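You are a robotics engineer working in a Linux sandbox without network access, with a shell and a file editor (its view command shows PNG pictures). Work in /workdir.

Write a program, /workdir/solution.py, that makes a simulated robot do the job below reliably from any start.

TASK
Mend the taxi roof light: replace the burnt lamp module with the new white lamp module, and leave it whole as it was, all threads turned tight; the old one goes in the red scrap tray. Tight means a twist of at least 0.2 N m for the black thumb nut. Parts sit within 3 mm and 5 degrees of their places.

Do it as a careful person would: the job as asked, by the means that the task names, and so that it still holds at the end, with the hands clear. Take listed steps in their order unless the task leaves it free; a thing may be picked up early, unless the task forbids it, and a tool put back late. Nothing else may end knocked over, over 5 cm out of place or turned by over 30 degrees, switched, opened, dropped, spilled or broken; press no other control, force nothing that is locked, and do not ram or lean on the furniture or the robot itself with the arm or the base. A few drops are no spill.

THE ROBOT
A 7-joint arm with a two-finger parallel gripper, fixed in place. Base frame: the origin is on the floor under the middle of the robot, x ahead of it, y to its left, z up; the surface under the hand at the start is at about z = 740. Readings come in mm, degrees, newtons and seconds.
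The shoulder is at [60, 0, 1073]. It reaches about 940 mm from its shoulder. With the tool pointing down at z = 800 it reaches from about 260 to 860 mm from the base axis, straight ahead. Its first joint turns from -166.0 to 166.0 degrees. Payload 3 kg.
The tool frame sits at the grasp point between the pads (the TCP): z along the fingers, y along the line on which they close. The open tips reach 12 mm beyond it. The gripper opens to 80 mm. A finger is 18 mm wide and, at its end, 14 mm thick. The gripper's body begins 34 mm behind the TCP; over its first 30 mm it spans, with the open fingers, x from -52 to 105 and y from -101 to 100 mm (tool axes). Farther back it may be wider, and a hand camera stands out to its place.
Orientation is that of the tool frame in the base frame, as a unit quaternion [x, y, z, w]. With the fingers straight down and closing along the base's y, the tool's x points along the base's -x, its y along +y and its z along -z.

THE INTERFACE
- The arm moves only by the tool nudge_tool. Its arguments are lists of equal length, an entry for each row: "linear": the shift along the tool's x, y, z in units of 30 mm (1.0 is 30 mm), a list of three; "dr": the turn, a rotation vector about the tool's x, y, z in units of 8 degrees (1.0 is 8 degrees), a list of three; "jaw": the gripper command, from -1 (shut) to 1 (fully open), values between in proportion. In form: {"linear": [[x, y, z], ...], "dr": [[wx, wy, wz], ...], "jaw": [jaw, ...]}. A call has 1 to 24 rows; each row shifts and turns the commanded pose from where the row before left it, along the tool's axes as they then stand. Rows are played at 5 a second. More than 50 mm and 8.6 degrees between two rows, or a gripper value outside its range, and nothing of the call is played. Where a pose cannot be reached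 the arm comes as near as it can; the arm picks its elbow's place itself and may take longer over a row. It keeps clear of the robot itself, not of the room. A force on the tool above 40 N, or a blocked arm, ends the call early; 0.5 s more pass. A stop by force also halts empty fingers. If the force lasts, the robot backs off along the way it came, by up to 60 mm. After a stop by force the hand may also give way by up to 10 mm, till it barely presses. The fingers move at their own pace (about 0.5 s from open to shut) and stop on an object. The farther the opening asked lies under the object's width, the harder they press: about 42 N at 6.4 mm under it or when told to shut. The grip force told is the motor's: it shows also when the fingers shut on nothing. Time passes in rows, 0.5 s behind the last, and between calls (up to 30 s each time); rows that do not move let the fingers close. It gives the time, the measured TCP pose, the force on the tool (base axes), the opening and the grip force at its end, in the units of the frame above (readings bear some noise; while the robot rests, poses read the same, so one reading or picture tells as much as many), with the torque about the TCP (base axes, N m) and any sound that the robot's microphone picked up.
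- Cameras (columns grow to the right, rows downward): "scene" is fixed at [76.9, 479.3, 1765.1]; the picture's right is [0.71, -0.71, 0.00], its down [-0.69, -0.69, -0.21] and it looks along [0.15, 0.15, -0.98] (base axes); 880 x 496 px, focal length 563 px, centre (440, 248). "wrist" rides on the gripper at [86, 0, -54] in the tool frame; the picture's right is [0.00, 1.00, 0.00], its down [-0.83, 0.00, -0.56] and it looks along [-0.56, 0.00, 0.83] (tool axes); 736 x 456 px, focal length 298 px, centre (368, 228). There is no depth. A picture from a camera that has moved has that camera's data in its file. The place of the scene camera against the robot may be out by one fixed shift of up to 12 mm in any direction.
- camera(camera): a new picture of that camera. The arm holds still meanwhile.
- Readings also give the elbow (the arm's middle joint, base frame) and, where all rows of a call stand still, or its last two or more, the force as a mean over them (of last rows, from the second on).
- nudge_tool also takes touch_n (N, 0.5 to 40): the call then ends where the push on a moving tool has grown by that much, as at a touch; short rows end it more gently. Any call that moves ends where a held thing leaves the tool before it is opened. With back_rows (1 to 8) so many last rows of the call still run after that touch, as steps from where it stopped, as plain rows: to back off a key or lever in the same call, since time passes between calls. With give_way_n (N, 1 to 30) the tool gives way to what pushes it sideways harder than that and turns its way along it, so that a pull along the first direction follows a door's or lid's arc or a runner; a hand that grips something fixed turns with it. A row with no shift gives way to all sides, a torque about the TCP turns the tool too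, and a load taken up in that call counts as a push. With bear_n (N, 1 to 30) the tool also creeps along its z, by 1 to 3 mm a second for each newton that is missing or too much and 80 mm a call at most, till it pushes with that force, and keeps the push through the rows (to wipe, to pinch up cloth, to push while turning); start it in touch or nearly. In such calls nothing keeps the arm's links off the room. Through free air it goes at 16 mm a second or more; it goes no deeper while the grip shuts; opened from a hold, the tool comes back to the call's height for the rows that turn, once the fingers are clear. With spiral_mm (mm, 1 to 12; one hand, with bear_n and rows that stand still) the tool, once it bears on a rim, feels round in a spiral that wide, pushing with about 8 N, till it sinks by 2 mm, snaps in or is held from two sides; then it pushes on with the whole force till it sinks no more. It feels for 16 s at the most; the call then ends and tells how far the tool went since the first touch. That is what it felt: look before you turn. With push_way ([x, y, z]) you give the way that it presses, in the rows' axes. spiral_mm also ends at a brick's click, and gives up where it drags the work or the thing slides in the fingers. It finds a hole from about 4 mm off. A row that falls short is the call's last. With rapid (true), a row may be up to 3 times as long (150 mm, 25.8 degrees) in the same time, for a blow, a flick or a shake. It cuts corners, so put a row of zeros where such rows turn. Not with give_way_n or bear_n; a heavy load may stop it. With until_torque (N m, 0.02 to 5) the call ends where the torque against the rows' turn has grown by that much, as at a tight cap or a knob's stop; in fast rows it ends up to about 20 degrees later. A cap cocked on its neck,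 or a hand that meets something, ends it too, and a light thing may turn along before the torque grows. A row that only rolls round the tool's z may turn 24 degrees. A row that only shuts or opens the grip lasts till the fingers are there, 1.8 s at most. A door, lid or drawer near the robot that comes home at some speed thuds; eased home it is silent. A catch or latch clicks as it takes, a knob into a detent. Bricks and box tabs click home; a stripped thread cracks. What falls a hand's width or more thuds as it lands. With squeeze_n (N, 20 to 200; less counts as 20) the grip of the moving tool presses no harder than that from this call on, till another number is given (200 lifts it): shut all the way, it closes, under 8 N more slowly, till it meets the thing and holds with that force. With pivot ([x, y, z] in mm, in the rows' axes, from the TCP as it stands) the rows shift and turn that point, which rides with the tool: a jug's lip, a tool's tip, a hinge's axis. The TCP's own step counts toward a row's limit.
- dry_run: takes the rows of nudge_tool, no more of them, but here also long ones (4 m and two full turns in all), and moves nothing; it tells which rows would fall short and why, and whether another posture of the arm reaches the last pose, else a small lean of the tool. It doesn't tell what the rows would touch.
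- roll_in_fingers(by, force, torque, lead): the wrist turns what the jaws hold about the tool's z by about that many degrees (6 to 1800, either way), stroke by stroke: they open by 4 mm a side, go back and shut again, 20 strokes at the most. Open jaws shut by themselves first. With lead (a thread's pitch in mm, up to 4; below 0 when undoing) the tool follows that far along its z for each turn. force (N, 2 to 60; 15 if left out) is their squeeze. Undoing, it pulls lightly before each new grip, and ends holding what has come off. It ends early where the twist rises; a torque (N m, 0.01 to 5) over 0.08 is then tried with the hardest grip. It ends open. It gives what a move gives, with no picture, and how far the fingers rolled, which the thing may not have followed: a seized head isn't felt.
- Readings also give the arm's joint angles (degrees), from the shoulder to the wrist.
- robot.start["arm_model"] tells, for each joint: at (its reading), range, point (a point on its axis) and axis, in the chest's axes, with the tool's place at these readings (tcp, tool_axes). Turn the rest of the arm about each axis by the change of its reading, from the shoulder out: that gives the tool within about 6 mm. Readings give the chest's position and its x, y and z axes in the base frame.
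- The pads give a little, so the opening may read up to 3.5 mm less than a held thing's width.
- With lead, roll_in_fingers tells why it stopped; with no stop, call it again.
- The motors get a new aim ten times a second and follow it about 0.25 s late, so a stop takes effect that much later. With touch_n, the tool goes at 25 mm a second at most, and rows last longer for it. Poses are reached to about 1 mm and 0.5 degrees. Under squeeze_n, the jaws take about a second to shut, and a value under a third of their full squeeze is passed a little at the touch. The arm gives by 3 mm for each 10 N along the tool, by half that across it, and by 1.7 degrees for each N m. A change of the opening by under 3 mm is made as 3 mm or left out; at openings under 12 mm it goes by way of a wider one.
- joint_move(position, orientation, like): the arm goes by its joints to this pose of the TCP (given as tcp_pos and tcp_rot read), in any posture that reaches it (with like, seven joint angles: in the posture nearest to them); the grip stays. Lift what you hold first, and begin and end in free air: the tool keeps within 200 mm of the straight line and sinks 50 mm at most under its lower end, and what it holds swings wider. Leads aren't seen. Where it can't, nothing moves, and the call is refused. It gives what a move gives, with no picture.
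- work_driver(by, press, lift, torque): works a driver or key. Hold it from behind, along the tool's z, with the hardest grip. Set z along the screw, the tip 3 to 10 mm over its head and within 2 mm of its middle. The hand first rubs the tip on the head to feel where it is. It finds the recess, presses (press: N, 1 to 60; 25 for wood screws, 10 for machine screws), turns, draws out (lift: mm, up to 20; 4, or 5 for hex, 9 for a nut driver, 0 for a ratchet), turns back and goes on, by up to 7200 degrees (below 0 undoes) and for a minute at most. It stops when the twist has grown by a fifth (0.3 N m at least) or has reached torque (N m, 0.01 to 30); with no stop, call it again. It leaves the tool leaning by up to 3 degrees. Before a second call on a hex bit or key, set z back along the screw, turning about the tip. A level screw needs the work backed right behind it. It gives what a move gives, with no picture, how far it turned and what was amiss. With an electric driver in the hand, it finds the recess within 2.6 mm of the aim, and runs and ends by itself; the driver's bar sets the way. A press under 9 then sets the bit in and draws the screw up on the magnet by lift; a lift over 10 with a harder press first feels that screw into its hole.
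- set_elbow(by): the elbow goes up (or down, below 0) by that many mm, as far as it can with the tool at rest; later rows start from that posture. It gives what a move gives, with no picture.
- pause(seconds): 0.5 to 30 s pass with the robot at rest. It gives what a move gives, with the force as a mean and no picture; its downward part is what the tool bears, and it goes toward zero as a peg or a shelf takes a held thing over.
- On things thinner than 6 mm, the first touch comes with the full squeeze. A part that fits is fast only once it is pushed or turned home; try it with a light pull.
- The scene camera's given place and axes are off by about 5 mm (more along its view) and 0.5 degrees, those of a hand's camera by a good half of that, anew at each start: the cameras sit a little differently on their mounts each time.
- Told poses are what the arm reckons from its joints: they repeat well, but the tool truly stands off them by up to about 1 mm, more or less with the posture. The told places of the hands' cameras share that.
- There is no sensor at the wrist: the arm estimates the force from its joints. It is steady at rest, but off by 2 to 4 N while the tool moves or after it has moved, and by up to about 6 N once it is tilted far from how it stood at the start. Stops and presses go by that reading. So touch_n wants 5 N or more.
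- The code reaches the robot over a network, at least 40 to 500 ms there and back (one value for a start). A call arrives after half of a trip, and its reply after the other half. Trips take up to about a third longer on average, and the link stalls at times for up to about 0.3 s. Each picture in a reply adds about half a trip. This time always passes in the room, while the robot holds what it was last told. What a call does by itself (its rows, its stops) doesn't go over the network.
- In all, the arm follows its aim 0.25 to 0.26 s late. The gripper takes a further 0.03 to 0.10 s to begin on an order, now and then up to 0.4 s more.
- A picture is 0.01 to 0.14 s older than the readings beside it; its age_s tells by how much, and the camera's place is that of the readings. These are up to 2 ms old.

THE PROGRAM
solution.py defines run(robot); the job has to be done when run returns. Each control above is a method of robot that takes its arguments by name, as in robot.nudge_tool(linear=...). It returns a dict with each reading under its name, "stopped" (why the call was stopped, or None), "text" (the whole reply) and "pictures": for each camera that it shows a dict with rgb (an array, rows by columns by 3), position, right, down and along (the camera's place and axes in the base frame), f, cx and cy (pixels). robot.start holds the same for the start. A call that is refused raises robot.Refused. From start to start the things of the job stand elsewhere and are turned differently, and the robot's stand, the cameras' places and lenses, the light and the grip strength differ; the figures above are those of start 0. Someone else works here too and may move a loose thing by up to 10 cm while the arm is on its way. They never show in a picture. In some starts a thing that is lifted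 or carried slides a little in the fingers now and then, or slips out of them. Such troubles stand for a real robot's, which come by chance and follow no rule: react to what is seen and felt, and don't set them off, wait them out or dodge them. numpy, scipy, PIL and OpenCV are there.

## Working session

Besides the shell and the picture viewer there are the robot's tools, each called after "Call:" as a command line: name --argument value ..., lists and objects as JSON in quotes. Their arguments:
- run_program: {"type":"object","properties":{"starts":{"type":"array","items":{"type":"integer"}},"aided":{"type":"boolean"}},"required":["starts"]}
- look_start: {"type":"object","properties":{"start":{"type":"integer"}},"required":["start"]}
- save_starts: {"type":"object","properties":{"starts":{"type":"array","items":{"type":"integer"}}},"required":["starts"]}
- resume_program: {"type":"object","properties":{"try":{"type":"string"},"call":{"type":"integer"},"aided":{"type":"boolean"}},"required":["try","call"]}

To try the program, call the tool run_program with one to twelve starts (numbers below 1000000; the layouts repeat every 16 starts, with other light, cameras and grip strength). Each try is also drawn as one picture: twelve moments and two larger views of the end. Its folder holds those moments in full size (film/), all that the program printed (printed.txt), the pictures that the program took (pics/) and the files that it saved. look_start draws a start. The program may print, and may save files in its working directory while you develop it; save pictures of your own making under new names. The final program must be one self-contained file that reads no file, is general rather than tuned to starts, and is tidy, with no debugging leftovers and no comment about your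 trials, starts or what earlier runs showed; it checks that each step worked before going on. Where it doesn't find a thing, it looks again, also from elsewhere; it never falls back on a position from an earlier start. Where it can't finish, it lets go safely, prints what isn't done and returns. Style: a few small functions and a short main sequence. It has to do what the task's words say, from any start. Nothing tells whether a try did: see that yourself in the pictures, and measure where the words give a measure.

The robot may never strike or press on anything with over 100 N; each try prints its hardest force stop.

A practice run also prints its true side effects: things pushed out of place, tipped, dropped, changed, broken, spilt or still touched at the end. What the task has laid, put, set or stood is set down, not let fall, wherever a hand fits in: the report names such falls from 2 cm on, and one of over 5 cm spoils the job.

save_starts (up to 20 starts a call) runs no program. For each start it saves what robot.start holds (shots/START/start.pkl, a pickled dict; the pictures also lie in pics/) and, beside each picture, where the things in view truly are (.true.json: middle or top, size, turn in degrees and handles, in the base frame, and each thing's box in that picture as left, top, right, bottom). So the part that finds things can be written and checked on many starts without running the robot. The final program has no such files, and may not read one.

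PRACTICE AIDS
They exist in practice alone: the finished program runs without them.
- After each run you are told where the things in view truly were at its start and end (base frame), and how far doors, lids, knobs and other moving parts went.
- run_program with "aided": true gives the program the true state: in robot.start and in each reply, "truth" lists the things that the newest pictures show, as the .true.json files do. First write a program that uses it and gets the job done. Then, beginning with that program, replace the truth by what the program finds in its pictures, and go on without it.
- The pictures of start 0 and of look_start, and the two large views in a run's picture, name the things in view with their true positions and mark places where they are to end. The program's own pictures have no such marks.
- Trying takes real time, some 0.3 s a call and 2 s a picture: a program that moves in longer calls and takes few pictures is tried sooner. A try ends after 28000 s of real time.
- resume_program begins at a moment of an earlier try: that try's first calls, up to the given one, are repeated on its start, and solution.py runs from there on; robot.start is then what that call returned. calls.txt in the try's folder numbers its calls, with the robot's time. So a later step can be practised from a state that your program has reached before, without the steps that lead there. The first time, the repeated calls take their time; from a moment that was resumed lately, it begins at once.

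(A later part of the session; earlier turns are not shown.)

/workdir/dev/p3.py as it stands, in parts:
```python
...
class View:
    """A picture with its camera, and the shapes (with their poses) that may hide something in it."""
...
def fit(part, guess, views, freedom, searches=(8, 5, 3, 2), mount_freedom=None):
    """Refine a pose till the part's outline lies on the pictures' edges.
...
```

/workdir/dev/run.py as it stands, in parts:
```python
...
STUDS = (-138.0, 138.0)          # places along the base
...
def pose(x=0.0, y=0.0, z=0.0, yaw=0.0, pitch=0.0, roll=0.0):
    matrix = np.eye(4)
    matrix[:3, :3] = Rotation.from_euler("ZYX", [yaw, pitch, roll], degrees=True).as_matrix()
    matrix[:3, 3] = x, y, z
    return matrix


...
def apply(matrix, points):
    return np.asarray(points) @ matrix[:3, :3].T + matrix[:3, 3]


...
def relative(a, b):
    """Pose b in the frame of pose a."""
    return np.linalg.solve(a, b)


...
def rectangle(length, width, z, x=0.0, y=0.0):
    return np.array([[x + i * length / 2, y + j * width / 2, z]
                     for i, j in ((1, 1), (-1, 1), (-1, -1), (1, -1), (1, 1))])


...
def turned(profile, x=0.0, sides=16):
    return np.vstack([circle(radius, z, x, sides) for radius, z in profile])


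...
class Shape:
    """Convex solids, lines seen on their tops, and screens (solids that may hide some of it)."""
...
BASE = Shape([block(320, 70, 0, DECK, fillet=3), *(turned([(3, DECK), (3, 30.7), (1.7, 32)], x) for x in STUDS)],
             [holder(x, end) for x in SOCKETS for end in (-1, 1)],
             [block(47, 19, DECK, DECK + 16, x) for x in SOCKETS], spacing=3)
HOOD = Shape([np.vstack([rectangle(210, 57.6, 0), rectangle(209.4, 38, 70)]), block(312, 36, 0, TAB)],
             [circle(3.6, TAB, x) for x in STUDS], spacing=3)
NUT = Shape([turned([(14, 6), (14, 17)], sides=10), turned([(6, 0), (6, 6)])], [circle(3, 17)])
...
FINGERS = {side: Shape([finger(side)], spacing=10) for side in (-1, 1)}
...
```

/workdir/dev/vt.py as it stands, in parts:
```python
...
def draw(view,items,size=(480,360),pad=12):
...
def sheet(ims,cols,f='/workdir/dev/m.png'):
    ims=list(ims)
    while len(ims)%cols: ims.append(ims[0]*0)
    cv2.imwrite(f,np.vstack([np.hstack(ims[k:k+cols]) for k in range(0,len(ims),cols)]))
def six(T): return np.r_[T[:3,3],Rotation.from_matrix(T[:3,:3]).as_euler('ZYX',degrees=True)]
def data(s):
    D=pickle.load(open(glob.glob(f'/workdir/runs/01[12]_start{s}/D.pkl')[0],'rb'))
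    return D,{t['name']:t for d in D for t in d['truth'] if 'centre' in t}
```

View /workdir/dev/m.png

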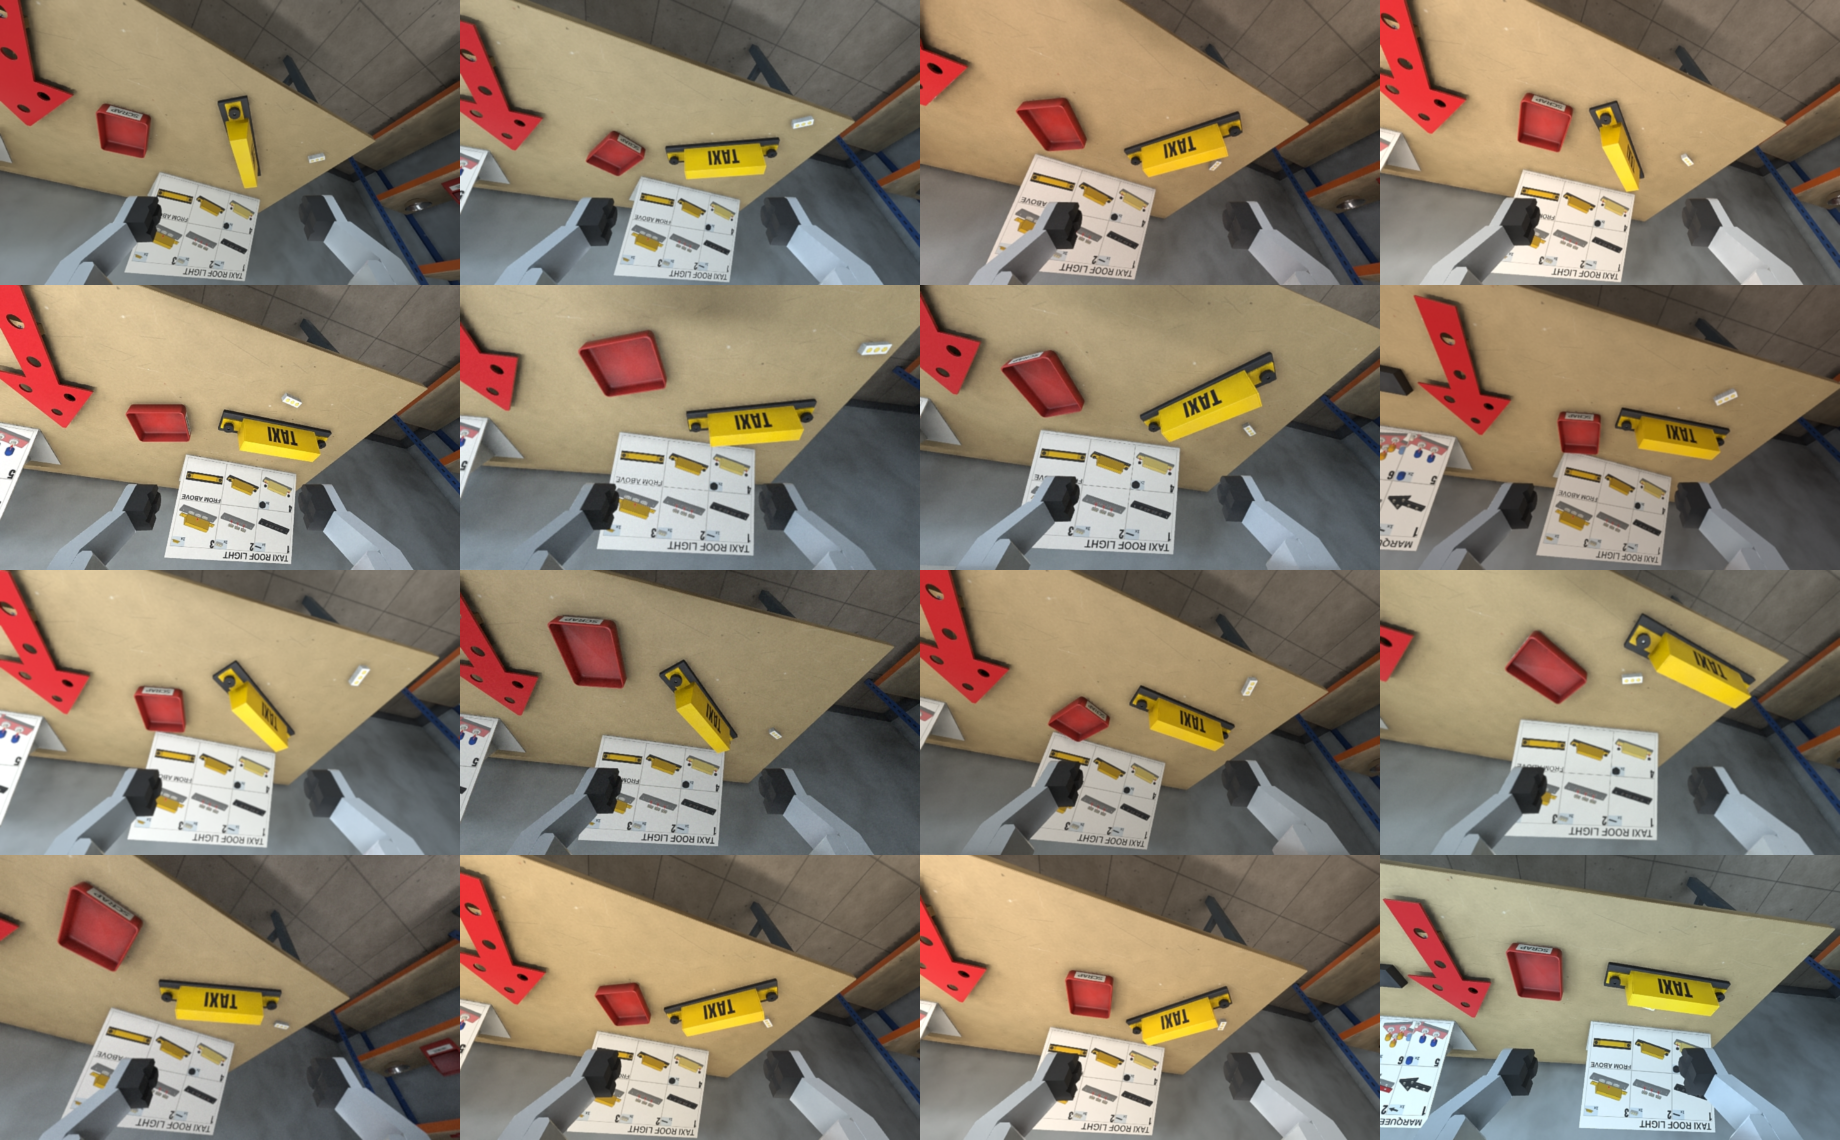

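```bash
cd /workdir; cat > dev/t2.py <<'E'
class P:
    def __init__(s,n,sh,c,p,f): s.name,s.shape,s.colour,s.period,s.foot=n,sh,c,p,f
base=P('b',BASE,'dark',180,740); hood=P('h',HOOD,'yellow',180,754); nut=P('n',NUT,'dark',36,740)
obs=[];ims=[]
for s in range(16,32):
    D,T=data(s); b=T['roof light base']; B=pose(*b['centre'][:2],740,b['yaw']); B0=B
    for it in range(2):
        V=[View(d['pic'],np.eye(4),{hood:(HOOD,B@pose(z=14)),**{x:(NUT,B@pose(x,0,19)) for x in STUDS},**{k:(f,d['tool']@pose(y=k*(d['width']/2-2))) for k,f in FINGERS.items()}}) for d in D if d['tag']=='c']
        B,q=fit(base,B,V,(10,10,0,5,0,0),(16,10,6,3,2,2),(3,3,3,.5,.5,.5))
    m=relative(V[0].told,V[0].camera)
    H,qh=fit(hood,B@pose(z=14),V,(2,2,2,1,0,0))
    x=min(STUDS,key=lambda x:np.linalg.norm(apply(B,(x,0,0))-(60,0,0)))
    for v in V: del v.screens[x]
    N,qn=fit(nut,B@pose(x,0,19),V,(2,2,2,10,0,0))
    print(s,six(relative(B0,B))[[0,1,3]],round(q,2),six(m),'hood',six(relative(B,H))[:4],round(qh,2),'nut',six(relative(B,N))[:4],round(qn,2))
    t=T['red scrap tray']; W=[View(d['pic'],m,{hood:(HOOD,B@pose(z=14)),**{k:(f,d['tool']@pose(y=k*(d['width']/2-2))) for k,f in FINGERS.items()}}) for d in D if d['cam']=='wrist']
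    if s%3==0: obs.append([pose(*t['centre'][:2],740,t['yaw']),W])
def tray(r,g0,g1,h): return P('t',Shape([np.vstack([turned([(r+g0,0),(r+g1,h)])+c for c in rectangle(110-2*r,140-2*r,0)])],spacing=4),'red',180,740)
for d in [(10,0,0,35),(10,-3,0,35),(10,-1,-1,35),(10,-2,-2,35),(10,0,1.5,35),(10,1,1,35),(14,0,0,35),(6,0,0,35)]:
    t=tray(*d); R=[fit(t,o[0],o[1],(3,3,0,3,0,0)) for o in obs]; print(d,np.array([r[1] for r in R]))
t=tray(10,0,0,35)
sheet([draw(v,[(t,o[0])]) for o in obs[:2] for v in o[1][2:6]],4)
E
cat dev/p1.py dev/p3.py dev/vt.py dev/t2.py > dev/run.py; time python3 dev/run.py
```

```text
16 [-0.47 -1.16  0.44] 1.0 [-0.42  0.16 -2.52  0.19  0.24  0.  ] hood [-0.1   0.01 13.83  0.01] 0.96 nut [137.98  -0.01  19.27  -7.47] 0.85
17 [ 0.09  0.84 -0.37] 0.99 [-0.41  0.72  2.68  0.15  0.36  0.25] hood [ 0.02 -0.36 14.16  0.03] 0.96 nut [138.04  -0.19  19.55  -0.13] 0.79
18 [-0.27  0.72  0.35] 1.0 [-1.44 -2.35 -0.86  0.11  0.09  0.14] hood [ 0.07 -0.21 13.92 -0.04] 0.97 nut [-137.91    0.06   18.91    4.74] 0.83
19 [-0.78  0.07  0.33] 1.0 [-0.4   0.11  1.17 -0.08 -0.26  0.18] hood [ 0.07  0.09 14.21 -0.02] 0.97 nut [138.    -0.03  19.18 -10.06] 0.85
20 [ 0.04  0.46 -0.27] 1.0 [ 0.04 -1.68 -2.48  0.05  0.06  0.06] hood [-0.06 -0.16 13.57  0.02] 0.94 nut [137.9   -0.1   19.15   7.06] 0.86
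21 [0.04 0.44 0.23] 0.99 [ 1.47 -2.21 -1.21 -0.14 -0.27 -0.24] hood [-0.13 -0.23 13.74  0.04] 0.95 nut [137.7    0.21  18.16  -7.34] 0.8
22 [ 0.4   0.54 -0.3 ] 1.0 [ 0.97  2.74 -2.9  -0.08 -0.03  0.04] hood [ 0.08 -0.21 13.81 -0.06] 0.99 nut [-137.91   -0.08   18.91    6.68] 0.86
23 [ 0.21 -0.35  0.32] 1.0 [ 1.85 -0.88 -2.76 -0.02  0.16  0.2 ] hood [-0.02 -0.08 13.92  0.02] 0.94 nut [137.98  -0.11  19.03   4.34] 0.75
24 [-0.35  0.88 -0.93] 1.0 [-1.51 -0.7  -0.19  0.05 -0.1  -0.03] hood [ 0.05 -0.08 13.93  0.07] 0.95 nut [137.97  -0.03  19.05  11.18] 0.8
25 [ 0.42  0.95 -0.49] 1.0 [ 0.08 -1.56 -3.16 -0.04 -0.12  0.02] hood [-0.03 -0.03 13.82  0.04] 0.99 nut [138.2   -0.08  19.22  -1.8 ] 0.8
26 [0.33 0.25 0.16] 1.0 [-1.03  2.71 -2.07 -0.06 -0.07  0.04] hood [-0.39 -0.18 13.74  0.06] 0.93 nut [137.77  -0.03  18.64   7.09] 0.79
27 [-0.25  0.67  0.15] 1.0 [-3.45 -0.05 -0.95  0.08 -0.26  0.08] hood [-0.19 -0.13 13.8   0.09] 0.86 nut [137.84   0.08  18.31   7.77] 0.77
28 [ 0.1  -0.06  0.05] 1.0 [-1.16 -1.49  4.82  0.07 -0.03 -0.04] hood [-0.02 -0.2  13.98  0.06] 0.94 nut [137.91   0.14  18.72   1.44] 0.74
29 [-0.26 -1.97 -0.9 ] 0.99 [-1.69  2.02  0.5   0.16  0.07  0.39] hood [ 0.21 -0.11 13.92 -0.05] 0.97 nut [-137.84    0.19   18.93   -3.93] 0.86
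30 [ 0.16  0.64 -0.11] 1.0 [-2.48 -0.99  0.76 -0.    0.29 -0.25] hood [ 0.22  0.01 13.65 -0.08] 0.98 nut [-137.94    0.07   18.97   -6.44] 0.83
31 [-0.45 -0.24  0.57] 0.99 [ 1.32  3.19  0.58 -0.06  0.1   0.6 ] hood [ 0.08 -0.15 14.03 -0.01] 0.93 nut [138.     0.01  19.36  12.87] 0.88
(10, 0, 0, 35) [0.51 0.55 0.33 0.64 0.61]
(10, -3, 0, 35) [0.8  0.71 0.58 0.68 0.56]
(10, -1, -1, 35) [0.82 0.61 0.55 0.67 0.82]
(10, -2, -2, 35) [0.89 0.79 0.73 0.73 0.79]
(10, 0, 1.5, 35) [0.53 0.47 0.3  0.59 0.48]
(10, 1, 1, 35) [0.51 0.29 0.49 0.57 0.49]
(14, 0, 0, 35) [0.5  0.6  0.36 0.67 0.64]
(6, 0, 0, 35) [0.41 0.54 0.3  0.53 0.53]
real	0m16.426s
user	0m15.915s
sys	0m0.467s
```

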